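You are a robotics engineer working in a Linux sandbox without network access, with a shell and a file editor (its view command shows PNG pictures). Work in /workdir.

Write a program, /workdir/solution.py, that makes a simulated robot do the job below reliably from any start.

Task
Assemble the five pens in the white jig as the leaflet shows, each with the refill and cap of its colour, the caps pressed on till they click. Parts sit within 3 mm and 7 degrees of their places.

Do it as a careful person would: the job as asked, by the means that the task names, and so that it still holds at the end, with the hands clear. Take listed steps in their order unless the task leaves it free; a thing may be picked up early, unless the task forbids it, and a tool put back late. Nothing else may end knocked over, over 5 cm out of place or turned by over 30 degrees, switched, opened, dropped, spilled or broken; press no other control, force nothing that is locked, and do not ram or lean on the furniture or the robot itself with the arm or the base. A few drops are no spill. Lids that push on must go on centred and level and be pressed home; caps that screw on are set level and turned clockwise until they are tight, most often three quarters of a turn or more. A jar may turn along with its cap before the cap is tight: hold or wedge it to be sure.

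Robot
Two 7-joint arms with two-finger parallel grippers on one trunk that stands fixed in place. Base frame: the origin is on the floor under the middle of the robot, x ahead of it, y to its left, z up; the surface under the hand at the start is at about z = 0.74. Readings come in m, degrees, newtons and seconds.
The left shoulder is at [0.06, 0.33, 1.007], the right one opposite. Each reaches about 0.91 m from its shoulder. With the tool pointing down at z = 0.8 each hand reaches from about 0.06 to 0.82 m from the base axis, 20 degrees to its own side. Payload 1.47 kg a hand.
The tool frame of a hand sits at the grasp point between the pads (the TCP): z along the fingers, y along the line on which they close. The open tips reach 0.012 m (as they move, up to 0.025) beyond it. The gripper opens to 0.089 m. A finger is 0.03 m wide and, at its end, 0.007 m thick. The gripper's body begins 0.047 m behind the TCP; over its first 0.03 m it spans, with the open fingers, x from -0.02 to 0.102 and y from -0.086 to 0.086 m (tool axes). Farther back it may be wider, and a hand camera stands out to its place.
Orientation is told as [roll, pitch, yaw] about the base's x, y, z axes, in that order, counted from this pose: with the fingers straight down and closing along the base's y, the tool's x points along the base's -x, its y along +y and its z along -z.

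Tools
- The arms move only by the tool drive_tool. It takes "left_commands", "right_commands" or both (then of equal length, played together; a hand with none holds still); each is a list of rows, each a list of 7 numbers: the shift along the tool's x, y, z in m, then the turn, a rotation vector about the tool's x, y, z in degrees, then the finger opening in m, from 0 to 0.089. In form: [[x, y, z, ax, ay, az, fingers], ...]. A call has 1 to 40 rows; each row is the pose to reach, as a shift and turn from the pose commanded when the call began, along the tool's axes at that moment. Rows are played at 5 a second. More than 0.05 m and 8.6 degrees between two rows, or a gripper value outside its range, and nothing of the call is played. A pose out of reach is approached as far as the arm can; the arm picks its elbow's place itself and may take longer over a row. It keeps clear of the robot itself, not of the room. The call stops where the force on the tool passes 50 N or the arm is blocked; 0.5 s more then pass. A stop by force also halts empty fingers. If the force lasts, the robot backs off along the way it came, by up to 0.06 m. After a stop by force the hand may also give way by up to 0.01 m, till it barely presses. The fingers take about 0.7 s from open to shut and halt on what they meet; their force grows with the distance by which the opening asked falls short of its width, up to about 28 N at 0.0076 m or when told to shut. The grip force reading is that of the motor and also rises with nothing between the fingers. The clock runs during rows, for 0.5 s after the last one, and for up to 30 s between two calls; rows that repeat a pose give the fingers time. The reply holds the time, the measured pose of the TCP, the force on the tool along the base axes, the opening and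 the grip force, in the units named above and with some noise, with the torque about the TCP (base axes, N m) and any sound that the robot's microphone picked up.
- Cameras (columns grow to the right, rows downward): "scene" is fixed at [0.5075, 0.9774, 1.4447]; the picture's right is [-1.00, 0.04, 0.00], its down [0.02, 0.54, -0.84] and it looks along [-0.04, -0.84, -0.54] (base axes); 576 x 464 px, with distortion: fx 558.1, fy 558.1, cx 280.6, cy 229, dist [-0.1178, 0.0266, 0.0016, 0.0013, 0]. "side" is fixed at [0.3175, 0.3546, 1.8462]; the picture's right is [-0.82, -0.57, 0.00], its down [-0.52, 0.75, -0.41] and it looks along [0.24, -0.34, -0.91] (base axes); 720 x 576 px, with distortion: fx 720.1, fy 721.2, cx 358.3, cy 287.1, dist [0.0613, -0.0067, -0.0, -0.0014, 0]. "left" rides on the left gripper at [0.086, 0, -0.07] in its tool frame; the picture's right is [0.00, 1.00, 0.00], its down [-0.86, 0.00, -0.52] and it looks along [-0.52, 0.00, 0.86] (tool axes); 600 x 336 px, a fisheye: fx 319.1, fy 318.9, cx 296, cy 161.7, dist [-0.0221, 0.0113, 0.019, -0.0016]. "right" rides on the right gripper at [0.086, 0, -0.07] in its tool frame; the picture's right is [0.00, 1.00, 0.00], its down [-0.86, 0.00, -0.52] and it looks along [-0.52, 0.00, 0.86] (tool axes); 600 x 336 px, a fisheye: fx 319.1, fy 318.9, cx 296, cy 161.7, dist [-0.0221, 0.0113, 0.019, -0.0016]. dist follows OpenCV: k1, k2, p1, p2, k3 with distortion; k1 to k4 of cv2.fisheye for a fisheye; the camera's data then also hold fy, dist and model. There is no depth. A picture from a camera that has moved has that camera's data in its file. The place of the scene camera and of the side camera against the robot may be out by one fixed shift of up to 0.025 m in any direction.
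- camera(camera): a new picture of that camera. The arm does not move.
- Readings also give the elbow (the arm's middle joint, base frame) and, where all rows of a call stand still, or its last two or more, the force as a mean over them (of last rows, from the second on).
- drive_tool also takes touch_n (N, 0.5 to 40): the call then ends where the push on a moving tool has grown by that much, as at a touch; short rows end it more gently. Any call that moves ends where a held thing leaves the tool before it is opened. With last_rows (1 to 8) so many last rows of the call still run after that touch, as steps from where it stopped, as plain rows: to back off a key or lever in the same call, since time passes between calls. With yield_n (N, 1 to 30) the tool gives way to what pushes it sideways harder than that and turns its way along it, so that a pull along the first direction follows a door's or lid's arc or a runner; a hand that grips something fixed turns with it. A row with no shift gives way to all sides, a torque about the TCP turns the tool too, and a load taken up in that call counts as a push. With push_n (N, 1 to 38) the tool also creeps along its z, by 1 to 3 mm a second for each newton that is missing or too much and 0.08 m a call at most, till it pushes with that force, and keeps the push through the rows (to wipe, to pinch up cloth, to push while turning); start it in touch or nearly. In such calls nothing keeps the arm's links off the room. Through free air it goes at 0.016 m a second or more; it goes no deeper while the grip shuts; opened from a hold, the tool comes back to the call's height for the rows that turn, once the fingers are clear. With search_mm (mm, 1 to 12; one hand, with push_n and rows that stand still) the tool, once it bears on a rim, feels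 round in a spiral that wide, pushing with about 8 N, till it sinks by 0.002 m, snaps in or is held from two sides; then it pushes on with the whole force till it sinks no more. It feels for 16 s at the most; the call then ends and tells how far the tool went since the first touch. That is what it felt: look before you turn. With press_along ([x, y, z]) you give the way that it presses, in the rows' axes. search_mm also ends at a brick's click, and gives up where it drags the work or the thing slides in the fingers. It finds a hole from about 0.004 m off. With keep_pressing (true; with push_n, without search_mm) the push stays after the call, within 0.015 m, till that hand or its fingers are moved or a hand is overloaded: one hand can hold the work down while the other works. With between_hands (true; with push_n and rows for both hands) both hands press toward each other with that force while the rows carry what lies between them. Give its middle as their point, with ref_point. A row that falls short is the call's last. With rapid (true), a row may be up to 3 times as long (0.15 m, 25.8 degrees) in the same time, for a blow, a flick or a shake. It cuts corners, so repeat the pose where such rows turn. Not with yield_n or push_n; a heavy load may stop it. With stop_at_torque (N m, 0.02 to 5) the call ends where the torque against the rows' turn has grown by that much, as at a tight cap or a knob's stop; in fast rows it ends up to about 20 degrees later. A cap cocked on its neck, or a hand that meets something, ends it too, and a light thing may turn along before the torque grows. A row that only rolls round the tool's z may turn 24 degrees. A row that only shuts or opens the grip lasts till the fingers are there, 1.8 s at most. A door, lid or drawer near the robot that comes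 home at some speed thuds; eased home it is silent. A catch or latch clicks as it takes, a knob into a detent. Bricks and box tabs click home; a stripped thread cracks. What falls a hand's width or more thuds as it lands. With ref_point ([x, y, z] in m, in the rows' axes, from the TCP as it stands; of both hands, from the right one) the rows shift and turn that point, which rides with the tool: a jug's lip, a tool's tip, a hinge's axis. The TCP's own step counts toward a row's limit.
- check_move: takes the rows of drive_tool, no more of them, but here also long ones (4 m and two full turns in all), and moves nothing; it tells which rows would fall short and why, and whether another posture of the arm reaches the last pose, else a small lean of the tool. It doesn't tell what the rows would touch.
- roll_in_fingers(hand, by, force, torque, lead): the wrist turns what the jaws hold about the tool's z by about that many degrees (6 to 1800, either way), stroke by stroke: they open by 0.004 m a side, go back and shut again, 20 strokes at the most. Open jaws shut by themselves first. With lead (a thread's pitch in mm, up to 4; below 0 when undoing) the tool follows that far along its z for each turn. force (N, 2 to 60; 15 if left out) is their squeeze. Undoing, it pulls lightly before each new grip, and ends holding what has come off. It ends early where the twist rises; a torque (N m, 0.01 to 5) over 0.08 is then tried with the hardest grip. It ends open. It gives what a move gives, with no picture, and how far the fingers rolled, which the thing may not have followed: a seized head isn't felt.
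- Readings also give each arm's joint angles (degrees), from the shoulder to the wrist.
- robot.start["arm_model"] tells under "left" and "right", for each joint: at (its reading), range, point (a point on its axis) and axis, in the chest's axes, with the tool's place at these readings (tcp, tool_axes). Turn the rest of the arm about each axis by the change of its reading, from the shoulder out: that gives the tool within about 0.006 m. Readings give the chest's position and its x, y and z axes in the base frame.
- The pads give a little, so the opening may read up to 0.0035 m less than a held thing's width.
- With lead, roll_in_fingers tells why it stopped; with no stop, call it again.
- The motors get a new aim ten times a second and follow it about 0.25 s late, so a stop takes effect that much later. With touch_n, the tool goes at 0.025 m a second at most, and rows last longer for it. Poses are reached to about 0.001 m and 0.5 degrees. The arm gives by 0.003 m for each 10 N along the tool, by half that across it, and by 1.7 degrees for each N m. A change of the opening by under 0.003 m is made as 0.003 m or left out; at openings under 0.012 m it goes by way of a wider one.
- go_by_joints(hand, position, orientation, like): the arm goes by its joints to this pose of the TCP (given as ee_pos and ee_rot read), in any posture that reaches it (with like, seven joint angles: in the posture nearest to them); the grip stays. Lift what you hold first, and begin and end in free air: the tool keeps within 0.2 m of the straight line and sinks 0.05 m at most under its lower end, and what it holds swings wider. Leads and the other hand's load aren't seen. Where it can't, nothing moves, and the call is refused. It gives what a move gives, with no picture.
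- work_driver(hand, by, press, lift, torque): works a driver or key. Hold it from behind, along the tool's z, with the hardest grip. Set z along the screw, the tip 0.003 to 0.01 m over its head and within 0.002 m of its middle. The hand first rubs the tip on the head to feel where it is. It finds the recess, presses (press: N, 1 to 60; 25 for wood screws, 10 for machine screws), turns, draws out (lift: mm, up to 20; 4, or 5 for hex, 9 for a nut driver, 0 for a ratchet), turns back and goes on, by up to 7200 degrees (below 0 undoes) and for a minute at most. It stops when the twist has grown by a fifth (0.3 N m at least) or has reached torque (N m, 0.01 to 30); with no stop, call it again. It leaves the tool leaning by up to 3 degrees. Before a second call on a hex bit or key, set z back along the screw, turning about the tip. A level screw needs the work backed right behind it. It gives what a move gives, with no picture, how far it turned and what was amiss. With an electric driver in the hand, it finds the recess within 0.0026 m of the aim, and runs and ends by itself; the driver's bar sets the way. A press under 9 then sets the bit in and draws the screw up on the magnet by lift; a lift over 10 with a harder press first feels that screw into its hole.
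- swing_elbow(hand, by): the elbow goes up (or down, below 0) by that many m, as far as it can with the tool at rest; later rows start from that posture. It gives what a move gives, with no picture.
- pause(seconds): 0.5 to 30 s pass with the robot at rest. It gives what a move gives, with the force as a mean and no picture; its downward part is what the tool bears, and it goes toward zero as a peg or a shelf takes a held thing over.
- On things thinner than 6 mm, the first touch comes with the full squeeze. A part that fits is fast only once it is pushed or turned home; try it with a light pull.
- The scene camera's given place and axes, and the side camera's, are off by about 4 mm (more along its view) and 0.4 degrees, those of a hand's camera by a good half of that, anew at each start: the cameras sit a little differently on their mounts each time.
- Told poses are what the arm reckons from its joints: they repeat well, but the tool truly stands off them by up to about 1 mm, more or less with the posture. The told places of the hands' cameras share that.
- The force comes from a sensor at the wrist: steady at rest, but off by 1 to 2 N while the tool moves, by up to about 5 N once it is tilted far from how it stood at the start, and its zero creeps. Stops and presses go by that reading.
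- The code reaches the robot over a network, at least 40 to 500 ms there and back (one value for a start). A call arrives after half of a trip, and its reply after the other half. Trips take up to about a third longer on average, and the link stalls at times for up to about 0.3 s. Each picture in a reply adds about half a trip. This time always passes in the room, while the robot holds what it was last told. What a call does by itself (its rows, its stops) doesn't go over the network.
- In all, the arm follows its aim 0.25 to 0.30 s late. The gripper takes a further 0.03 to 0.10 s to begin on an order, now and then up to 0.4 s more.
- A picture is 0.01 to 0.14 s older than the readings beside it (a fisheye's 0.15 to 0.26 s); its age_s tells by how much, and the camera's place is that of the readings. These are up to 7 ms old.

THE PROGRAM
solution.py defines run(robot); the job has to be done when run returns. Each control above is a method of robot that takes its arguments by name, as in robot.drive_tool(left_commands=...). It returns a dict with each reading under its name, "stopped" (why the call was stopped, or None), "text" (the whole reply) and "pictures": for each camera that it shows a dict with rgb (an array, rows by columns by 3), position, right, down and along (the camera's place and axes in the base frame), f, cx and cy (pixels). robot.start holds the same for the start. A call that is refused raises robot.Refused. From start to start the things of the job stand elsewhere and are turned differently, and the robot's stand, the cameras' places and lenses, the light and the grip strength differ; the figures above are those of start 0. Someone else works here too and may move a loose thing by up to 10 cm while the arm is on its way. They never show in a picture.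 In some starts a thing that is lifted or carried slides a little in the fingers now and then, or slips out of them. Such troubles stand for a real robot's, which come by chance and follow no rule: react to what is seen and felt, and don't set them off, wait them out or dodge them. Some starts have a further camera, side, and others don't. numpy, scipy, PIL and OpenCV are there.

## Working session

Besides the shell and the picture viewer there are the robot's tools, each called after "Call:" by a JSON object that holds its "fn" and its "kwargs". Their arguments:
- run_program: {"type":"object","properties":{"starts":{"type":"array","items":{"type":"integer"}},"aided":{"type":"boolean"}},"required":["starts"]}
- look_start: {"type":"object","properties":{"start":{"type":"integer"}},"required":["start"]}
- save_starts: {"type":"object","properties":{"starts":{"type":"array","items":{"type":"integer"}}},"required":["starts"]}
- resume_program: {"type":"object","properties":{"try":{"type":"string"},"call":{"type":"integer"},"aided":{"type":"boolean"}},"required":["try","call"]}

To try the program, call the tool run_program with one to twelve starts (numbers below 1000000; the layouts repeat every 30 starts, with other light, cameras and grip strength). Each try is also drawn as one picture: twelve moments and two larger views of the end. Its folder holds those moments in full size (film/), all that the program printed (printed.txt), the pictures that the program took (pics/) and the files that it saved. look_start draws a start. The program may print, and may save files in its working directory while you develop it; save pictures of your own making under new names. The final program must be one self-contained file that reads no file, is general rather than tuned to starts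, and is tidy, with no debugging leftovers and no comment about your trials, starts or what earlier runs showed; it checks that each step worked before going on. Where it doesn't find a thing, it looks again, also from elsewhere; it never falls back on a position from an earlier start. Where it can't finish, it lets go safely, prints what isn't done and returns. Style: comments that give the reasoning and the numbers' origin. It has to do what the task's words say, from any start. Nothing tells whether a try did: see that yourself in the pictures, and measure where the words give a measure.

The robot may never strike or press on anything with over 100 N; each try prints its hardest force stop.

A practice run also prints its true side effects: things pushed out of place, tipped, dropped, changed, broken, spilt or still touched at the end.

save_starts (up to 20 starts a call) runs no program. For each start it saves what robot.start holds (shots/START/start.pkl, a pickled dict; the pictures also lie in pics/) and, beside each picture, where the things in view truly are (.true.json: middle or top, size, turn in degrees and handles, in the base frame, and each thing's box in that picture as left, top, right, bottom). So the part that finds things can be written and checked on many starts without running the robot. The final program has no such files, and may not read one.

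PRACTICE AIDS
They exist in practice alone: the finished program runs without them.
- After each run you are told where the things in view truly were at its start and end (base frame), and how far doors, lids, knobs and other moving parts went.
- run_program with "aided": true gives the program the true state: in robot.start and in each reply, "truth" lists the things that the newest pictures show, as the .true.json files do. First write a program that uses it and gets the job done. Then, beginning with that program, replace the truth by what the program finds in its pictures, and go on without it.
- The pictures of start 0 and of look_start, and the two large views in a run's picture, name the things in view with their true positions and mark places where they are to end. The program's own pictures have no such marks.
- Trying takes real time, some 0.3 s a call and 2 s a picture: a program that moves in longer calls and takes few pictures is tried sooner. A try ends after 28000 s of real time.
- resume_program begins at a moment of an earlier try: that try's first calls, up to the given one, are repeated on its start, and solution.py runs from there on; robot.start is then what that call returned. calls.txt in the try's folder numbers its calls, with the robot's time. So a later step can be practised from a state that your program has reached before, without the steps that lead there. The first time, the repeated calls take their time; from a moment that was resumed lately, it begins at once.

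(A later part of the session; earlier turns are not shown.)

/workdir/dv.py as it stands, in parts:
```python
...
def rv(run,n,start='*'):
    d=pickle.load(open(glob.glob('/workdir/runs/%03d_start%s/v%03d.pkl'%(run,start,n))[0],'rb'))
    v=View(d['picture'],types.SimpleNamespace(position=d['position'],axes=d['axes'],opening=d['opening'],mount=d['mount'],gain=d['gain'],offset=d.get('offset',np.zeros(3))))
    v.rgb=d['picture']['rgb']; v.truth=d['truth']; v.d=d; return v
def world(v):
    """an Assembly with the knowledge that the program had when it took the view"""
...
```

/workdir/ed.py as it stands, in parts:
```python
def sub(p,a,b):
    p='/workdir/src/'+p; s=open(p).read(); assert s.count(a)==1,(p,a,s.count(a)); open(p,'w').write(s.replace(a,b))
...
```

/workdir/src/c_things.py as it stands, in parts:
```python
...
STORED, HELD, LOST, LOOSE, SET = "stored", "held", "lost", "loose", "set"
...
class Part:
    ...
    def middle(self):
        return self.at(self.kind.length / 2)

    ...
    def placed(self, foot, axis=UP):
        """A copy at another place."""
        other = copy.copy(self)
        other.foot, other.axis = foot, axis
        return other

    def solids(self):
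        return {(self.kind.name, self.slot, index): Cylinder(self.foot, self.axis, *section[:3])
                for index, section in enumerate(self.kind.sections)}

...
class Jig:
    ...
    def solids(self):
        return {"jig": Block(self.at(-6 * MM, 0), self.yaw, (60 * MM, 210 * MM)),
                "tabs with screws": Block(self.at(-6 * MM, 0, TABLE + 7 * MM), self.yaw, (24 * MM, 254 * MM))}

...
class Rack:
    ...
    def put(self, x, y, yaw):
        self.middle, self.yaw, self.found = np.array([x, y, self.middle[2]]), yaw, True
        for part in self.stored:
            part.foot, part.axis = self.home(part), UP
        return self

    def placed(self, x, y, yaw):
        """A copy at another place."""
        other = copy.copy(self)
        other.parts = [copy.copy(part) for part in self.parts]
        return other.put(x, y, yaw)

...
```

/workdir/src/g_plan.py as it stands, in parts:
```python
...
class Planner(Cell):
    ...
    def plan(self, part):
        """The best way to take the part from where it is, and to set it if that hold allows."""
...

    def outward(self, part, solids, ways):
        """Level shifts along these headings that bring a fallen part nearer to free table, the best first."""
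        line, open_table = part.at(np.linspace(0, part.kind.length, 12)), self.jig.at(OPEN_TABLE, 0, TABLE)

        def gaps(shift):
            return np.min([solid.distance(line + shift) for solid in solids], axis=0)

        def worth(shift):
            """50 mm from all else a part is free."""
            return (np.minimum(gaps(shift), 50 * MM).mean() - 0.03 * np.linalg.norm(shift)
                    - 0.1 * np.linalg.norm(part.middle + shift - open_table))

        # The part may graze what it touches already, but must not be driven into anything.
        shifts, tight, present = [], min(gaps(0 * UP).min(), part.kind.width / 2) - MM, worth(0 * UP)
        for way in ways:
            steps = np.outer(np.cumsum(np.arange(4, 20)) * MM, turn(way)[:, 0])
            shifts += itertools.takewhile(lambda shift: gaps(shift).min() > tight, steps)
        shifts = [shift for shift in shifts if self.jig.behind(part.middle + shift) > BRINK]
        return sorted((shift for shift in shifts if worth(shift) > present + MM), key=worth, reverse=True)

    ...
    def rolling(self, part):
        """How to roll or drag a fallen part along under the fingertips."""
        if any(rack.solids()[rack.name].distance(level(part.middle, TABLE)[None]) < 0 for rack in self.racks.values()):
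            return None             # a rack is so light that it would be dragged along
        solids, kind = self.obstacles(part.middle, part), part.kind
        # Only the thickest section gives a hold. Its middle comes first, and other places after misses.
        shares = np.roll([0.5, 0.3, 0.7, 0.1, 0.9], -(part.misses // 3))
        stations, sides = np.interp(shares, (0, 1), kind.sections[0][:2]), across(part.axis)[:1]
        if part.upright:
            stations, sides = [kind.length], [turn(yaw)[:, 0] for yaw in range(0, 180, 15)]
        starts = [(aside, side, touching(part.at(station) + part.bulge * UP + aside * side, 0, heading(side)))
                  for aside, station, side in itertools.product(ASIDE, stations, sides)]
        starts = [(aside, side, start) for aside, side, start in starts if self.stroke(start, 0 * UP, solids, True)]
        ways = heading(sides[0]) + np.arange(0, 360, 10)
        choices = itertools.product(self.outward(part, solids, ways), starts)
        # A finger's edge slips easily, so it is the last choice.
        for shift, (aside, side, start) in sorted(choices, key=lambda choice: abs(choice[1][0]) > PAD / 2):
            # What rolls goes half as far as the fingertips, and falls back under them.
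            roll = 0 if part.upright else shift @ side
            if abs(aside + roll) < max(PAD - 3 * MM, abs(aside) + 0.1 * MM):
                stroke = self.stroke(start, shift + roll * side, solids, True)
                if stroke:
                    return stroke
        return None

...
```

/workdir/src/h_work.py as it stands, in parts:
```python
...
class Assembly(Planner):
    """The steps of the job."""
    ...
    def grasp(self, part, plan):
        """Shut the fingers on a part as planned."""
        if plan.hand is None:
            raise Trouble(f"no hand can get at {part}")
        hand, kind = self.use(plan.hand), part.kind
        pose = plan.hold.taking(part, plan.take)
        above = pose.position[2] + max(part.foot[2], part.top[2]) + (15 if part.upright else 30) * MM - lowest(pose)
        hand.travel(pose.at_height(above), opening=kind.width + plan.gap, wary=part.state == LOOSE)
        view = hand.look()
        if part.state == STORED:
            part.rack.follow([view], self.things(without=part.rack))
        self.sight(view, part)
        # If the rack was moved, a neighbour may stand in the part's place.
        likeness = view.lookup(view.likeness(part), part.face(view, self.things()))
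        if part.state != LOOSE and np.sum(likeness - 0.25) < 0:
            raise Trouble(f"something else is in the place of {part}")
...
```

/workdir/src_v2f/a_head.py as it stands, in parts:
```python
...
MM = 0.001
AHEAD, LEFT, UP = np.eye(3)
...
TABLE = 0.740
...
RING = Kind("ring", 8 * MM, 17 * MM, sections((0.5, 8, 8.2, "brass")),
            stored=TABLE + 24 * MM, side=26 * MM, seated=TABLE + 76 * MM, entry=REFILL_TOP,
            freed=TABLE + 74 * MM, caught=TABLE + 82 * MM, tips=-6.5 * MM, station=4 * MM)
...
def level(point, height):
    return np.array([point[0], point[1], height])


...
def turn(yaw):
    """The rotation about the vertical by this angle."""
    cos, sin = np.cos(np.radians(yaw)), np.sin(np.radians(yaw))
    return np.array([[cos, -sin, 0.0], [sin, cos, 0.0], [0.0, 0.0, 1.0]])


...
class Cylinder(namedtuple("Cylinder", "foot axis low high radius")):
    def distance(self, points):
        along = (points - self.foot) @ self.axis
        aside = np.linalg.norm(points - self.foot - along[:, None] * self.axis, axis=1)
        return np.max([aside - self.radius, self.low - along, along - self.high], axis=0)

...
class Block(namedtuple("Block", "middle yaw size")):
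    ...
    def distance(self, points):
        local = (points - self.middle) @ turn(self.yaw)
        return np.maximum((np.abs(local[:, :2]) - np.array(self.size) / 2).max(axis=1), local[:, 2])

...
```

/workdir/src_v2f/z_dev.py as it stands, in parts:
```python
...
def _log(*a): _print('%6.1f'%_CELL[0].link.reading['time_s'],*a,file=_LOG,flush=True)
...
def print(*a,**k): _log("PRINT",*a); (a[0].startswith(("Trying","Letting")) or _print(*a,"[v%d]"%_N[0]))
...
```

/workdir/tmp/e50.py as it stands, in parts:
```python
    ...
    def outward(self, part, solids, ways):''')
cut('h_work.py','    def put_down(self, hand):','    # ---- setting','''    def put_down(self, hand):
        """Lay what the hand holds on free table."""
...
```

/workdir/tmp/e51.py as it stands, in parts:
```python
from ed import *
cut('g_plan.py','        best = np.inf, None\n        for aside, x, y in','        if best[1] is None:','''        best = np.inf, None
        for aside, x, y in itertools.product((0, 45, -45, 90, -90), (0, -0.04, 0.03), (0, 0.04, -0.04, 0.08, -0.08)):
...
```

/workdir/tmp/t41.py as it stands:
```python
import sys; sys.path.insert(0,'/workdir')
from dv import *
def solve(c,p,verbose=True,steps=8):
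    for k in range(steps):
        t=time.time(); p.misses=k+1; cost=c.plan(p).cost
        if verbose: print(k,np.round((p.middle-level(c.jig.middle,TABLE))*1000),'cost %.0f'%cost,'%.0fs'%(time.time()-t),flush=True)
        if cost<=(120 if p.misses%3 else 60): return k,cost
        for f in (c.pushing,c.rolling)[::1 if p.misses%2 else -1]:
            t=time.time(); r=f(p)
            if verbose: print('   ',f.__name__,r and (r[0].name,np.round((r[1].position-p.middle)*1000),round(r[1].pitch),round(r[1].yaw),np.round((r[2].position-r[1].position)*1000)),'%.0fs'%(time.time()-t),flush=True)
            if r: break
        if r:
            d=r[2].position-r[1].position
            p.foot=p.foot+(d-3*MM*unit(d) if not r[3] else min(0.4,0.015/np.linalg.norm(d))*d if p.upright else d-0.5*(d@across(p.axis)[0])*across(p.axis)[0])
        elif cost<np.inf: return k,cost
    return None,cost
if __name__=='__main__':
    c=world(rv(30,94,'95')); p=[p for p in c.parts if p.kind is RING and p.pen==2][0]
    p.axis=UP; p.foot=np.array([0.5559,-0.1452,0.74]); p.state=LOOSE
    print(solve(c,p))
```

```bash
cd /workdir && cat > tmp/e53.py <<'E'
from ed import *
sub('g_plan.py','''    def outward(self, part, solids, ways):''','''    def on_rack(self, part):
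        return any(rack.solids()[rack.name].distance(level(part.middle, TABLE)[None]) < 0
                   for rack in self.racks.values())

    def outward(self, part, solids, ways):''')
sub('g_plan.py','''        for way in ways:
            steps = np.outer(np.cumsum(np.arange(4, 20)) * MM, turn(way)[:, 0])
''','''        # A part that catches on a rack drags it along unfelt, so there the shifts end at 30 mm, else at 184.
        lengths = np.cumsum(np.arange(4, 9 if self.on_rack(part) else 20)) * MM
        for way in ways:
            steps = np.outer(lengths, turn(way)[:, 0])
''')
sub('g_plan.py','''        if any(rack.solids()[rack.name].distance(level(part.middle, TABLE)[None]) < 0 for rack in self.racks.values()):
            return None             # a rack is so light that it would be dragged along
''','''        if self.on_rack(part):      # that is so light that it would be dragged along
            return None
''')
sub('h_work.py','opening=kind.width + plan.gap, wary=part.state == LOOSE)','opening=kind.width + plan.gap, wary=True)')
E
python3 tmp/e53.py; awk 'length>120' src/[a-y]_*.py; cat > tmp/t57.py <<'E'
from t41 import *
c=world(rv(35,116,'121')); p=[p for p in c.parts if p.kind is RING and p.pen==3][0]
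p.axis=UP; p.foot=np.array([0.6623,-0.088,0.754]); p.state=LOOSE
print(solve(c,p))
E
cat > exp/e6.py <<'E'
# a rack is "moved": the belief about it is shifted by up to 10 cm just before a pick is planned
_rng=[None]; _left={}
_adv=Assembly.advance
def _a(self,part):
    if _rng[0] is None:
        _rng[0]=np.random.default_rng(int(abs(self.link.reading['left_ee_pos'][0])*1e4))
        for r in self.racks.values(): _left[r.name]=set(_rng[0].permutation(10)[:2].tolist())
    r=part.rack; k=10-len(r.stored)
    if part.state==STORED and k in _left[r.name]:
        _left[r.name].discard(k); rng=_rng[0]
        for _ in range(200):
            pose=r.pose+np.array([*(turn(rng.uniform(0,360))[:2,0]*rng.uniform(0.01,0.1)),rng.uniform(-20,20)])
            o=r.placed(*pose); pts=np.array([level(o.middle+turn(o.yaw)@[x,y,0],TABLE) for x in np.linspace(-.105,.105,9) for y in (-.05,0,.05)])
            if min(s.distance(pts).min() for s in self.jig.solids().values())>0.01 and pts[:,0].max()<self.jig.middle[0]+0.16 and pts[:,1].max()<0.4: break
        _log('FAKE MOVE',part,r.pose.round(3),pose.round(3)); r.put(*pose)
    return _adv(self,part)
Assembly.advance=_a
E
cd tmp; python3 t57.py; cd ..; ./exp.sh e6
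```

```text
0 [  24. -168.   18.] cost inf 10s
    pushing ('right', array([19., 14., 21.]), 0, -270, array([-33.,   0.,   0.])) 0s
1 [  -6. -168.   18.] cost 88 11s
(1, np.float64(88.326484260515))
```

Call:
{"fn": "run_program", "kwargs": {"starts": [130,131,132,133,134,135,136,137,138,139,140,141], "aided": true}}

```text
start 130: the program ran to its end; ended at 1327 s after 585 calls; force stops 0; side effects: none; picture: runs/036_start130/film.png
truly, at the start (base frame, m): pen barrel middle [0.582, 0.257, 0.789], turned -124.0 degrees; pen refill middle [0.487, 0.257, 0.795], turned -124.0 degrees; centre ring middle [0.377, -0.238, 0.768], turned -54.0 degrees; pen barrel middle [0.482, 0.323, 0.789], turned -124.0 degrees; pen refill middle [0.587, 0.19, 0.795], turned -124.0 degrees; centre ring middle [0.409, -0.214, 0.768], turned -54.0 degrees; pen barrel middle [0.616, 0.235, 0.789], turned -124.0 degrees; pen refill middle [0.52, 0.235, 0.795], turned -124.0 degrees; centre ring middle [0.442, -0.191, 0.768], turned -54.0 degrees; pen barrel middle [0.516, 0.301, 0.789], turned -124.0 degrees; pen refill middle [0.453, 0.279, 0.795], turned -124.0 degrees; centre ring middle [0.474, -0.167, 0.768], turned -54.0 degrees; pen barrel middle [0.549, 0.279, 0.789], turned -124.0 degrees; pen refill middle [0.554, 0.212, 0.795], turned -124.0 degrees; centre ring middle [0.507, -0.144, 0.768], turned -54.0 degrees; pen cap middle [0.474, -0.232, 0.784], turned -54.0 degrees
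truly, at the end (base frame, m): pen barrel middle [0.538, 0.11, 0.789], turned -100.0 degrees; pen refill middle [0.537, 0.109, 0.813], turned -142.0 degrees; centre ring middle [0.537, 0.11, 0.82], turned -98.0 degrees; pen barrel middle [0.538, 0.07, 0.789], turned -102.0 degrees; pen refill middle [0.539, 0.071, 0.813], turned -132.0 degrees; centre ring middle [0.538, 0.071, 0.82], turned -103.0 degrees; pen barrel middle [0.538, 0.03, 0.789], turned -112.0 degrees; pen refill middle [0.539, 0.03, 0.813], turned -142.0 degrees; centre ring middle [0.538, 0.03, 0.82], turned -85.0 degrees; pen barrel middle [0.538, -0.01, 0.789], turned -110.0 degrees; pen refill middle [0.539, -0.01, 0.813], turned -168.0 degrees; centre ring middle [0.539, -0.01, 0.82], turned -103.0 degrees; pen barrel middle [0.538, -0.05, 0.789], turned -111.0 degrees; pen refill middle [0.538, -0.05, 0.813], turned -158.0 degrees; centre ring middle [0.538, -0.05, 0.82], turned -79.0 degrees; pen cap middle [0.538, 0.109, 0.855], turned -90.0 degrees
All five pens are assembled. [v153]

start 131: the program ran to its end; ended at 1034 s after 561 calls; force stops 0; side effects: none; picture: runs/036_start131/film.png
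truly, at the start (base frame, m): pen barrel middle [0.617, 0.345, 0.789], turned -94.0 degrees; pen refill middle [0.534, 0.297, 0.795], turned -94.0 degrees; centre ring middle [0.419, -0.099, 0.768], turned -100.0 degrees; pen barrel middle [0.497, 0.353, 0.789], turned -94.0 degrees; pen refill middle [0.654, 0.289, 0.795], turned -94.0 degrees; centre ring middle [0.458, -0.107, 0.768], turned -100.0 degrees; pen barrel middle [0.657, 0.342, 0.789], turned -94.0 degrees; pen refill middle [0.574, 0.295, 0.795], turned -94.0 degrees; centre ring middle [0.498, -0.114, 0.768], turned -100.0 degrees; pen barrel middle [0.537, 0.35, 0.789], turned -94.0 degrees; pen refill middle [0.494, 0.3, 0.795], turned -94.0 degrees; centre ring middle [0.537, -0.121, 0.768], turned -100.0 degrees; pen barrel middle [0.577, 0.348, 0.789], turned -94.0 degrees; pen refill middle [0.615, 0.292, 0.795], turned -94.0 degrees; centre ring middle [0.576, -0.128, 0.768], turned -100.0 degrees; pen cap middle [0.49, -0.165, 0.784], turned -100.0 degrees
truly, at the end (base frame, m): pen barrel middle [0.538, 0.16, 0.789], turned -94.0 degrees; pen refill middle [0.538, 0.16, 0.813], turned -112.0 degrees; centre ring middle [0.538, 0.161, 0.82], turned -96.0 degrees; pen barrel middle [0.538, 0.12, 0.789], turned -97.0 degrees; pen refill middle [0.539, 0.12, 0.813], turned -123.0 degrees; centre ring middle [0.539, 0.12, 0.82], turned -105.0 degrees; pen barrel middle [0.538, 0.08, 0.789], turned -103.0 degrees; pen refill middle [0.539, 0.08, 0.813], turned -122.0 degrees; centre ring middle [0.538, 0.08, 0.82], turned -105.0 degrees; pen barrel middle [0.538, 0.04, 0.789], turned -109.0 degrees; pen refill middle [0.538, 0.041, 0.813], turned -128.0 degrees; centre ring middle [0.538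, 0.04, 0.82], turned -106.0 degrees; pen barrel middle [0.538, 0.0, 0.789], turned -108.0 degrees; pen refill middle [0.538, 0.0, 0.813], turned -128.0 degrees; centre ring middle [0.538, 0.001, 0.82], turned -81.0 degrees; pen cap middle [0.54, 0.16, 0.855], turned -90.0 degrees
All five pens are assembled. [v150]

start 132: the program ran to its end; ended at 1411 s after 674 calls; force stops 0; side effects: none; picture: runs/036_start132/film.png
truly, at the start (base frame, m): pen barrel middle [0.637, 0.116, 0.789], turned -112.0 degrees; pen refill middle [0.543, 0.098, 0.795], turned -112.0 degrees; centre ring middle [0.41, -0.261, 0.768], turned -123.0 degrees; pen barrel middle [0.526, 0.162, 0.789], turned -112.0 degrees; pen refill middle [0.654, 0.052, 0.795], turned -112.0 degrees; centre ring middle [0.444, -0.282, 0.768], turned -123.0 degrees; pen barrel middle [0.674, 0.101, 0.789], turned -112.0 degrees; pen refill middle [0.58, 0.082, 0.795], turned -112.0 degrees; centre ring middle [0.477, -0.304, 0.768], turned -123.0 degrees; pen barrel middle [0.563, 0.147, 0.789], turned -112.0 degrees; pen refill middle [0.506, 0.113, 0.795], turned -112.0 degrees; centre ring middle [0.511, -0.325, 0.768], turned -123.0 degrees; pen barrel middle [0.6, 0.132, 0.789], turned -112.0 degrees; pen refill middle [0.618, 0.067, 0.795], turned -112.0 degrees; centre ring middle [0.545, -0.347, 0.768], turned -123.0 degrees; pen cap middle [0.45, -0.348, 0.784], turned -123.0 degrees
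truly, at the end (base frame, m): pen barrel middle [0.538, -0.04, 0.789], turned -110.0 degrees; pen refill middle [0.539, -0.04, 0.813], turned -133.0 degrees; centre ring middle [0.538, -0.04, 0.82], turned -88.0 degrees; pen barrel middle [0.538, -0.08, 0.789], turned -103.0 degrees; pen refill middle [0.538, -0.08, 0.813], turned -116.0 degrees; centre ring middle [0.538, -0.08, 0.82], turned -84.0 degrees; pen barrel middle [0.538, -0.12, 0.789], turned -125.0 degrees; pen refill middle [0.539, -0.12, 0.813], turned -5.0 degrees; centre ring middle [0.538, -0.12, 0.82], turned -102.0 degrees; pen barrel middle [0.538, -0.16, 0.789], turned -143.0 degrees; pen refill middle [0.539, -0.16, 0.813], turned -145.0 degrees; centre ring middle [0.538, -0.159, 0.82], turned -98.0 degrees; pen barrel middle [0.538, -0.2, 0.789], turned -143.0 degrees; pen refill middle [0.537, -0.2, 0.813], turned -151.0 degrees; centre ring middle [0.538, -0.2, 0.82], turned -78.0 degrees; pen cap middle [0.54, -0.04, 0.855], turned -88.0 degrees
All five pens are assembled. [v182]

start 133: the program ran to its end; ended at 1193 s after 604 calls; force stops 0; side effects: none; picture: runs/036_start133/film.png
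truly, at the start (base frame, m): pen barrel middle [0.758, 0.252, 0.789], turned -91.0 degrees; pen refill middle [0.677, 0.2, 0.795], turned -91.0 degrees; centre ring middle [0.568, -0.181, 0.768], turned -71.0 degrees; pen barrel middle [0.638, 0.254, 0.789], turned -91.0 degrees; pen refill middle [0.797, 0.198, 0.795], turned -91.0 degrees; centre ring middle [0.605, -0.168, 0.768], turned -71.0 degrees; pen barrel middle [0.798, 0.251, 0.789], turned -91.0 degrees; pen refill middle [0.717, 0.199, 0.795], turned -91.0 degrees; centre ring middle [0.643, -0.155, 0.768], turned -71.0 degrees; pen barrel middle [0.678, 0.253, 0.789], turned -91.0 degrees; pen refill middle [0.637, 0.201, 0.795], turned -91.0 degrees; centre ring middle [0.681, -0.142, 0.768], turned -71.0 degrees; pen barrel middle [0.718, 0.253, 0.789], turned -91.0 degrees; pen refill middle [0.758, 0.199, 0.795], turned -91.0 degrees; centre ring middle [0.719, -0.129, 0.768], turned -71.0 degrees; pen cap middle [0.662, -0.204, 0.784], turned -71.0 degrees
truly, at the end (base frame, m): pen barrel middle [0.638, 0.11, 0.789], turned -111.0 degrees; pen refill middle [0.639, 0.11, 0.813], turned -110.0 degrees; centre ring middle [0.638, 0.11, 0.82], turned -88.0 degrees; pen barrel middle [0.638, 0.07, 0.789], turned -102.0 degrees; pen refill middle [0.638, 0.07, 0.813], turned -103.0 degrees; centre ring middle [0.638, 0.07, 0.82], turned 30.0 degrees; pen barrel middle [0.638, 0.03, 0.789], turned -137.0 degrees; pen refill middle [0.638, 0.029, 0.813], turned -108.0 degrees; centre ring middle [0.638, 0.03, 0.82], turned -110.0 degrees; pen barrel middle [0.638, -0.01, 0.789], turned -111.0 degrees; pen refill middle [0.639, -0.01, 0.813], turned -111.0 degrees; centre ring middle [0.639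, -0.01, 0.82], turned -104.0 degrees; pen barrel middle [0.638, -0.05, 0.789], turned -125.0 degrees; pen refill middle [0.638, -0.051, 0.813], turned -118.0 degrees; centre ring middle [0.638, -0.05, 0.82], turned -61.0 degrees; pen cap middle [0.64, 0.11, 0.855], turned -91.0 degrees
All five pens are assembled. [v157]

start 134: the program ran to its end; ended at 1442 s after 588 calls; force stops 0; side effects: none; picture: runs/036_start134/film.png
truly, at the start (base frame, m): pen barrel middle [0.591, 0.388, 0.789], turned -80.0 degrees; pen refill middle [0.522, 0.322, 0.795], turned -80.0 degrees; centre ring middle [0.497, -0.084, 0.768], turned -123.0 degrees; pen barrel middle [0.473, 0.368, 0.789], turned -80.0 degrees; pen refill middle [0.64, 0.342, 0.795], turned -80.0 degrees; centre ring middle [0.53, -0.106, 0.768], turned -123.0 degrees; pen barrel middle [0.631, 0.395, 0.789], turned -80.0 degrees; pen refill middle [0.561, 0.329, 0.795], turned -80.0 degrees; centre ring middle [0.564, -0.127, 0.768], turned -123.0 degrees; pen barrel middle [0.512, 0.374, 0.789], turned -80.0 degrees; pen refill middle [0.482, 0.315, 0.795], turned -80.0 degrees; centre ring middle [0.598, -0.149, 0.768], turned -123.0 degrees; pen barrel middle [0.552, 0.381, 0.789], turned -80.0 degrees; pen refill middle [0.601, 0.336, 0.795], turned -80.0 degrees; centre ring middle [0.631, -0.17, 0.768], turned -123.0 degrees; pen cap middle [0.537, -0.172, 0.784], turned -123.0 degrees
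truly, at the end (base frame, m): pen barrel middle [0.538, 0.16, 0.789], turned -101.0 degrees; pen refill middle [0.537, 0.159, 0.813], turned -100.0 degrees; centre ring middle [0.537, 0.16, 0.82], turned -103.0 degrees; pen barrel middle [0.538, 0.12, 0.789], turned -101.0 degrees; pen refill middle [0.539, 0.12, 0.813], turned -119.0 degrees; centre ring middle [0.538, 0.12, 0.82], turned 176.0 degrees; pen barrel middle [0.538, 0.08, 0.789], turned -106.0 degrees; pen refill middle [0.537, 0.08, 0.813], turned -106.0 degrees; centre ring middle [0.537, 0.08, 0.82], turned -177.0 degrees; pen barrel middle [0.538, 0.04, 0.789], turned -113.0 degrees; pen refill middle [0.537, 0.04, 0.813], turned -112.0 degrees; centre ring middle [0.537, 0.04, 0.82], turned -173.0 degrees; pen barrel middle [0.538, 0.0, 0.789], turned -115.0 degrees; pen refill middle [0.539, 0.0, 0.813], turned -133.0 degrees; centre ring middle [0.539, 0.0, 0.82], turned -174.0 degrees; pen cap middle [0.538, 0.159, 0.855], turned -90.0 degrees
All five pens are assembled. [v157]

start 135: the program ran to its end; ended at 1253 s after 597 calls; force stops 0; side effects: none; picture: runs/036_start135/film.png
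truly, at the start (base frame, m): pen barrel middle [0.631, 0.168, 0.789], turned -68.0 degrees; pen refill middle [0.576, 0.089, 0.795], turned -68.0 degrees; centre ring middle [0.503, -0.318, 0.768], turned -81.0 degrees; pen barrel middle [0.519, 0.124, 0.789], turned -68.0 degrees; pen refill middle [0.688, 0.134, 0.795], turned -68.0 degrees; centre ring middle [0.543, -0.312, 0.768], turned -81.0 degrees; pen barrel middle [0.668, 0.183, 0.789], turned -68.0 degrees; pen refill middle [0.613, 0.104, 0.795], turned -68.0 degrees; centre ring middle [0.583, -0.306, 0.768], turned -81.0 degrees; pen barrel middle [0.556, 0.139, 0.789], turned -68.0 degrees; pen refill middle [0.539, 0.075, 0.795], turned -68.0 degrees; centre ring middle [0.622, -0.299, 0.768], turned -81.0 degrees; pen barrel middle [0.593, 0.153, 0.789], turned -68.0 degrees; pen refill middle [0.651, 0.119, 0.795], turned -68.0 degrees; centre ring middle [0.662, -0.293, 0.768], turned -81.0 degrees; pen cap middle [0.592, -0.357, 0.784], turned -81.0 degrees
truly, at the end (base frame, m): pen barrel middle [0.588, 0.01, 0.789], turned -86.0 degrees; pen refill middle [0.589, 0.01, 0.813], turned -60.0 degrees; centre ring middle [0.589, 0.01, 0.82], turned -92.0 degrees; pen barrel middle [0.588, -0.03, 0.789], turned -67.0 degrees; pen refill middle [0.588, -0.03, 0.813], turned -81.0 degrees; centre ring middle [0.588, -0.031, 0.82], turned -96.0 degrees; pen barrel middle [0.588, -0.07, 0.789], turned -96.0 degrees; pen refill middle [0.589, -0.07, 0.813], turned -81.0 degrees; centre ring middle [0.588, -0.069, 0.82], turned -107.0 degrees; pen barrel middle [0.588, -0.11, 0.789], turned -76.0 degrees; pen refill middle [0.588, -0.11, 0.813], turned -76.0 degrees; centre ring middle [0.588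, -0.11, 0.82], turned -107.0 degrees; pen barrel middle [0.588, -0.15, 0.789], turned -96.0 degrees; pen refill middle [0.588, -0.15, 0.813], turned -86.0 degrees; centre ring middle [0.588, -0.149, 0.82], turned -76.0 degrees; pen cap middle [0.59, 0.01, 0.855], turned -91.0 degrees
All five pens are assembled. [v162]

start 136: the program ran to its end; ended at 1238 s after 596 calls; force stops 0; side effects: none; picture: runs/036_start136/film.png
truly, at the start (base frame, m): pen barrel middle [0.591, 0.209, 0.789], turned -95.0 degrees; pen refill middle [0.507, 0.162, 0.795], turned -95.0 degrees; centre ring middle [0.582, -0.194, 0.768], turned -127.0 degrees; pen barrel middle [0.471, 0.219, 0.789], turned -95.0 degrees; pen refill middle [0.627, 0.152, 0.795], turned -95.0 degrees; centre ring middle [0.614, -0.218, 0.768], turned -127.0 degrees; pen barrel middle [0.631, 0.205, 0.789], turned -95.0 degrees; pen refill middle [0.547, 0.159, 0.795], turned -95.0 degrees; centre ring middle [0.646, -0.242, 0.768], turned -127.0 degrees; pen barrel middle [0.511, 0.215, 0.789], turned -95.0 degrees; pen refill middle [0.467, 0.166, 0.795], turned -95.0 degrees; centre ring middle [0.678, -0.266, 0.768], turned -127.0 degrees; pen barrel middle [0.551, 0.212, 0.789], turned -95.0 degrees; pen refill middle [0.588, 0.156, 0.795], turned -95.0 degrees; centre ring middle [0.71, -0.29, 0.768], turned -127.0 degrees; pen cap middle [0.616, -0.284, 0.784], turned -127.0 degrees
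truly, at the end (base frame, m): pen barrel middle [0.638, 0.06, 0.789], turned -102.0 degrees; pen refill middle [0.637, 0.06, 0.813], turned -83.0 degrees; centre ring middle [0.638, 0.06, 0.82], turned -90.0 degrees; pen barrel middle [0.638, 0.02, 0.789], turned -104.0 degrees; pen refill middle [0.639, 0.02, 0.813], turned -104.0 degrees; centre ring middle [0.638, 0.02, 0.82], turned -172.0 degrees; pen barrel middle [0.638, -0.02, 0.789], turned -112.0 degrees; pen refill middle [0.639, -0.02, 0.813], turned -110.0 degrees; centre ring middle [0.639, -0.02, 0.82], turned -82.0 degrees; pen barrel middle [0.638, -0.06, 0.789], turned -118.0 degrees; pen refill middle [0.639, -0.06, 0.813], turned -90.0 degrees; centre ring middle [0.638, -0.06, 0.82], turned -106.0 degrees; pen barrel middle [0.638, -0.1, 0.789], turned -124.0 degrees; pen refill middle [0.639, -0.1, 0.813], turned -114.0 degrees; centre ring middle [0.638, -0.1, 0.82], turned -77.0 degrees; pen cap middle [0.639, 0.06, 0.855], turned -88.0 degrees
All five pens are assembled. [v155]

start 137: the program ran to its end; ended at 2072 s after 794 calls; force stops 0; side effects: none; picture: runs/036_start137/film.png
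truly, at the start (base frame, m): pen barrel middle [0.731, 0.231, 0.789], turned -81.0 degrees; pen refill middle [0.661, 0.166, 0.795], turned -81.0 degrees; centre ring middle [0.533, -0.127, 0.768], turned -119.0 degrees; pen barrel middle [0.613, 0.212, 0.789], turned -81.0 degrees; pen refill middle [0.78, 0.186, 0.795], turned -81.0 degrees; centre ring middle [0.569, -0.146, 0.768], turned -119.0 degrees; pen barrel middle [0.771, 0.238, 0.789], turned -81.0 degrees; pen refill middle [0.701, 0.172, 0.795], turned -81.0 degrees; centre ring middle [0.604, -0.165, 0.768], turned -119.0 degrees; pen barrel middle [0.652, 0.218, 0.789], turned -81.0 degrees; pen refill middle [0.622, 0.159, 0.795], turned -81.0 degrees; centre ring middle [0.639, -0.184, 0.768], turned -119.0 degrees; pen barrel middle [0.692, 0.225, 0.789], turned -81.0 degrees; pen refill middle [0.741, 0.179, 0.795], turned -81.0 degrees; centre ring middle [0.674, -0.204, 0.768], turned -119.0 degrees; pen cap middle [0.58, -0.212, 0.784], turned -119.0 degrees
truly, at the end (base frame, m): pen barrel middle [0.688, 0.06, 0.789], turned -92.0 degrees; pen refill middle [0.689, 0.06, 0.813], turned -85.0 degrees; centre ring middle [0.689, 0.06, 0.82], turned -89.0 degrees; pen barrel middle [0.688, 0.02, 0.789], turned -83.0 degrees; pen refill middle [0.689, 0.02, 0.813], turned 168.0 degrees; centre ring middle [0.689, 0.02, 0.82], turned 36.0 degrees; pen barrel middle [0.688, -0.02, 0.789], turned -93.0 degrees; pen refill middle [0.689, -0.02, 0.813], turned -87.0 degrees; centre ring middle [0.688, -0.02, 0.82], turned -80.0 degrees; pen barrel middle [0.688, -0.059, 0.789], turned -63.0 degrees; pen refill middle [0.687, -0.059, 0.813], turned -63.0 degrees; centre ring middle [0.688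, -0.06, 0.82], turned -72.0 degrees; pen barrel middle [0.688, -0.1, 0.789], turned -118.0 degrees; pen refill middle [0.689, -0.1, 0.813], turned -93.0 degrees; centre ring middle [0.688, -0.099, 0.82], turned -59.0 degrees; pen cap middle [0.69, 0.06, 0.855], turned -90.0 degrees
All five pens are assembled. [v212]

start 138: the program ran to its end; ended at 1717 s after 833 calls; force stops 0; side effects: none; picture: runs/036_start138/film.png
truly, at the start (base frame, m): pen barrel middle [0.496, 0.281, 0.789], turned -97.0 degrees; pen refill middle [0.41, 0.238, 0.795], turned -97.0 degrees; centre ring middle [0.483, -0.113, 0.768], turned -118.0 degrees; pen barrel middle [0.376, 0.296, 0.789], turned -97.0 degrees; pen refill middle [0.529, 0.223, 0.795], turned -97.0 degrees; centre ring middle [0.519, -0.131, 0.768], turned -118.0 degrees; pen barrel middle [0.535, 0.276, 0.789], turned -97.0 degrees; pen refill middle [0.449, 0.233, 0.795], turned -97.0 degrees; centre ring middle [0.554, -0.15, 0.768], turned -118.0 degrees; pen barrel middle [0.416, 0.291, 0.789], turned -97.0 degrees; pen refill middle [0.37, 0.243, 0.795], turned -97.0 degrees; centre ring middle [0.59, -0.169, 0.768], turned -118.0 degrees; pen barrel middle [0.456, 0.286, 0.789], turned -97.0 degrees; pen refill middle [0.49, 0.228, 0.795], turned -97.0 degrees; centre ring middle [0.625, -0.188, 0.768], turned -118.0 degrees; pen cap middle [0.531, -0.197, 0.784], turned -118.0 degrees
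truly, at the end (base frame, m): pen barrel middle [0.538, 0.11, 0.789], turned -90.0 degrees; pen refill middle [0.538, 0.109, 0.813], turned -110.0 degrees; centre ring middle [0.538, 0.109, 0.82], turned -153.0 degrees; pen barrel middle [0.538, 0.07, 0.789], turned -109.0 degrees; pen refill middle [0.538, 0.07, 0.813], turned -90.0 degrees; centre ring middle [0.538, 0.07, 0.82], turned 178.0 degrees; pen barrel middle [0.538, 0.03, 0.789], turned -112.0 degrees; pen refill middle [0.538, 0.03, 0.813], turned -129.0 degrees; centre ring middle [0.538, 0.03, 0.82], turned -171.0 degrees; pen barrel middle [0.538, -0.01, 0.789], turned -101.0 degrees; pen refill middle [0.538, -0.01, 0.813], turned 120.0 degrees; centre ring middle [0.539, -0.01, 0.82], turned -162.0 degrees; pen barrel middle [0.538, -0.05, 0.789], turned -104.0 degrees; pen refill middle [0.538, -0.05, 0.813], turned -109.0 degrees; centre ring middle [0.538, -0.049, 0.82], turned -65.0 degrees; pen cap middle [0.539, 0.11, 0.855], turned -89.0 degrees
All five pens are assembled. [v216]

start 139: the program ran to its end; ended at 1428 s after 640 calls; force stops 0; side effects: none; picture: runs/036_start139/film.png
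truly, at the start (base frame, m): pen barrel middle [0.743, 0.189, 0.789], turned -109.0 degrees; pen refill middle [0.65, 0.166, 0.795], turned -109.0 degrees; centre ring middle [0.536, -0.253, 0.768], turned -102.0 degrees; pen barrel middle [0.629, 0.229, 0.789], turned -109.0 degrees; pen refill middle [0.763, 0.126, 0.795], turned -109.0 degrees; centre ring middle [0.575, -0.262, 0.768], turned -102.0 degrees; pen barrel middle [0.781, 0.176, 0.789], turned -109.0 degrees; pen refill middle [0.688, 0.152, 0.795], turned -109.0 degrees; centre ring middle [0.614, -0.271, 0.768], turned -102.0 degrees; pen barrel middle [0.667, 0.216, 0.789], turned -109.0 degrees; pen refill middle [0.612, 0.179, 0.795], turned -109.0 degrees; centre ring middle [0.653, -0.279, 0.768], turned -102.0 degrees; pen barrel middle [0.705, 0.203, 0.789], turned -109.0 degrees; pen refill middle [0.726, 0.139, 0.795], turned -109.0 degrees; centre ring middle [0.692, -0.288, 0.768], turned -102.0 degrees; pen cap middle [0.605, -0.322, 0.784], turned -102.0 degrees
truly, at the end (base frame, m): pen barrel middle [0.638, 0.01, 0.789], turned -109.0 degrees; pen refill middle [0.638, 0.011, 0.813], turned -111.0 degrees; centre ring middle [0.638, 0.01, 0.82], turned -91.0 degrees; pen barrel middle [0.638, -0.03, 0.789], turned -115.0 degrees; pen refill middle [0.639, -0.03, 0.813], turned -134.0 degrees; centre ring middle [0.638, -0.03, 0.82], turned -109.0 degrees; pen barrel middle [0.638, -0.07, 0.789], turned -129.0 degrees; pen refill middle [0.638, -0.07, 0.813], turned -135.0 degrees; centre ring middle [0.638, -0.07, 0.82], turned -98.0 degrees; pen barrel middle [0.638, -0.11, 0.789], turned -133.0 degrees; pen refill middle [0.637, -0.11, 0.813], turned -135.0 degrees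; centre ring middle [0.638, -0.11, 0.82], turned -105.0 degrees; pen barrel middle [0.638, -0.15, 0.789], turned -133.0 degrees; pen refill middle [0.639, -0.15, 0.813], turned -138.0 degrees; centre ring middle [0.638, -0.149, 0.82], turned -76.0 degrees; pen cap middle [0.64, 0.011, 0.855], turned -87.0 degrees
All five pens are assembled. [v162]

start 140: the program ran to its end; ended at 1239 s after 583 calls; force stops 0; side effects: none; picture: runs/036_start140/film.png
truly, at the start (base frame, m): pen barrel middle [0.75, 0.155, 0.789], turned -94.0 degrees; pen refill middle [0.667, 0.107, 0.795], turned -94.0 degrees; centre ring middle [0.541, -0.252, 0.768], turned -98.0 degrees; pen barrel middle [0.631, 0.163, 0.789], turned -94.0 degrees; pen refill middle [0.787, 0.099, 0.795], turned -94.0 degrees; centre ring middle [0.581, -0.257, 0.768], turned -98.0 degrees; pen barrel middle [0.79, 0.152, 0.789], turned -94.0 degrees; pen refill middle [0.707, 0.105, 0.795], turned -94.0 degrees; centre ring middle [0.62, -0.263, 0.768], turned -98.0 degrees; pen barrel middle [0.67, 0.16, 0.789], turned -94.0 degrees; pen refill middle [0.627, 0.11, 0.795], turned -94.0 degrees; centre ring middle [0.66, -0.268, 0.768], turned -98.0 degrees; pen barrel middle [0.71, 0.158, 0.789], turned -94.0 degrees; pen refill middle [0.748, 0.102, 0.795], turned -94.0 degrees; centre ring middle [0.7, -0.273, 0.768], turned -98.0 degrees; pen cap middle [0.615, -0.314, 0.784], turned -98.0 degrees
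truly, at the end (base frame, m): pen barrel middle [0.638, 0.01, 0.789], turned -112.0 degrees; pen refill middle [0.639, 0.01, 0.813], turned -79.0 degrees; centre ring middle [0.639, 0.01, 0.82], turned -97.0 degrees; pen barrel middle [0.638, -0.03, 0.789], turned -107.0 degrees; pen refill middle [0.639, -0.03, 0.813], turned -107.0 degrees; centre ring middle [0.638, -0.03, 0.82], turned -102.0 degrees; pen barrel middle [0.638, -0.07, 0.789], turned -126.0 degrees; pen refill middle [0.637, -0.07, 0.813], turned -111.0 degrees; centre ring middle [0.637, -0.07, 0.82], turned -99.0 degrees; pen barrel middle [0.638, -0.11, 0.789], turned -112.0 degrees; pen refill middle [0.638, -0.109, 0.813], turned -94.0 degrees; centre ring middle [0.639, -0.11, 0.82], turned -102.0 degrees; pen barrel middle [0.638, -0.15, 0.789], turned -118.0 degrees; pen refill middle [0.638, -0.15, 0.813], turned -119.0 degrees; centre ring middle [0.638, -0.15, 0.82], turned -78.0 degrees; pen cap middle [0.64, 0.01, 0.855], turned -90.0 degrees
All five pens are assembled. [v156]

start 141: the program ran to its end; ended at 1341 s after 641 calls; force stops 0; side effects: none; picture: runs/036_start141/film.png
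truly, at the start (base frame, m): pen barrel middle [0.553, 0.161, 0.789], turned -81.0 degrees; pen refill middle [0.483, 0.096, 0.795], turned -81.0 degrees; centre ring middle [0.425, -0.314, 0.768], turned -62.0 degrees; pen barrel middle [0.434, 0.142, 0.789], turned -81.0 degrees; pen refill middle [0.601, 0.115, 0.795], turned -81.0 degrees; centre ring middle [0.46, -0.295, 0.768], turned -62.0 degrees; pen barrel middle [0.592, 0.167, 0.789], turned -81.0 degrees; pen refill middle [0.522, 0.102, 0.795], turned -81.0 degrees; centre ring middle [0.496, -0.276, 0.768], turned -62.0 degrees; pen barrel middle [0.474, 0.148, 0.789], turned -81.0 degrees; pen refill middle [0.443, 0.089, 0.795], turned -81.0 degrees; centre ring middle [0.531, -0.257, 0.768], turned -62.0 degrees; pen barrel middle [0.513, 0.154, 0.789], turned -81.0 degrees; pen refill middle [0.562, 0.109, 0.795], turned -81.0 degrees; centre ring middle [0.566, -0.238, 0.768], turned -62.0 degrees; pen cap middle [0.522, -0.321, 0.784], turned -62.0 degrees
truly, at the end (base frame, m): pen barrel middle [0.538, 0.01, 0.789], turned -96.0 degrees; pen refill middle [0.539, 0.01, 0.813], turned -109.0 degrees; centre ring middle [0.538, 0.009, 0.82], turned -86.0 degrees; pen barrel middle [0.538, -0.03, 0.789], turned -93.0 degrees; pen refill middle [0.537, -0.03, 0.813], turned -94.0 degrees; centre ring middle [0.538, -0.03, 0.82], turned -87.0 degrees; pen barrel middle [0.538, -0.069, 0.789], turned -91.0 degrees; pen refill middle [0.538, -0.07, 0.813], turned -91.0 degrees; centre ring middle [0.538, -0.069, 0.82], turned -88.0 degrees; pen barrel middle [0.538, -0.11, 0.789], turned -107.0 degrees; pen refill middle [0.538, -0.111, 0.813], turned -94.0 degrees; centre ring middle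 [0.538, -0.11, 0.82], turned -101.0 degrees; pen barrel middle [0.538, -0.15, 0.789], turned -95.0 degrees; pen refill middle [0.538, -0.15, 0.813], turned -101.0 degrees; centre ring middle [0.538, -0.15, 0.82], turned -66.0 degrees; pen cap middle [0.54, 0.01, 0.855], turned -90.0 degrees
All five pens are assembled. [v170]
```

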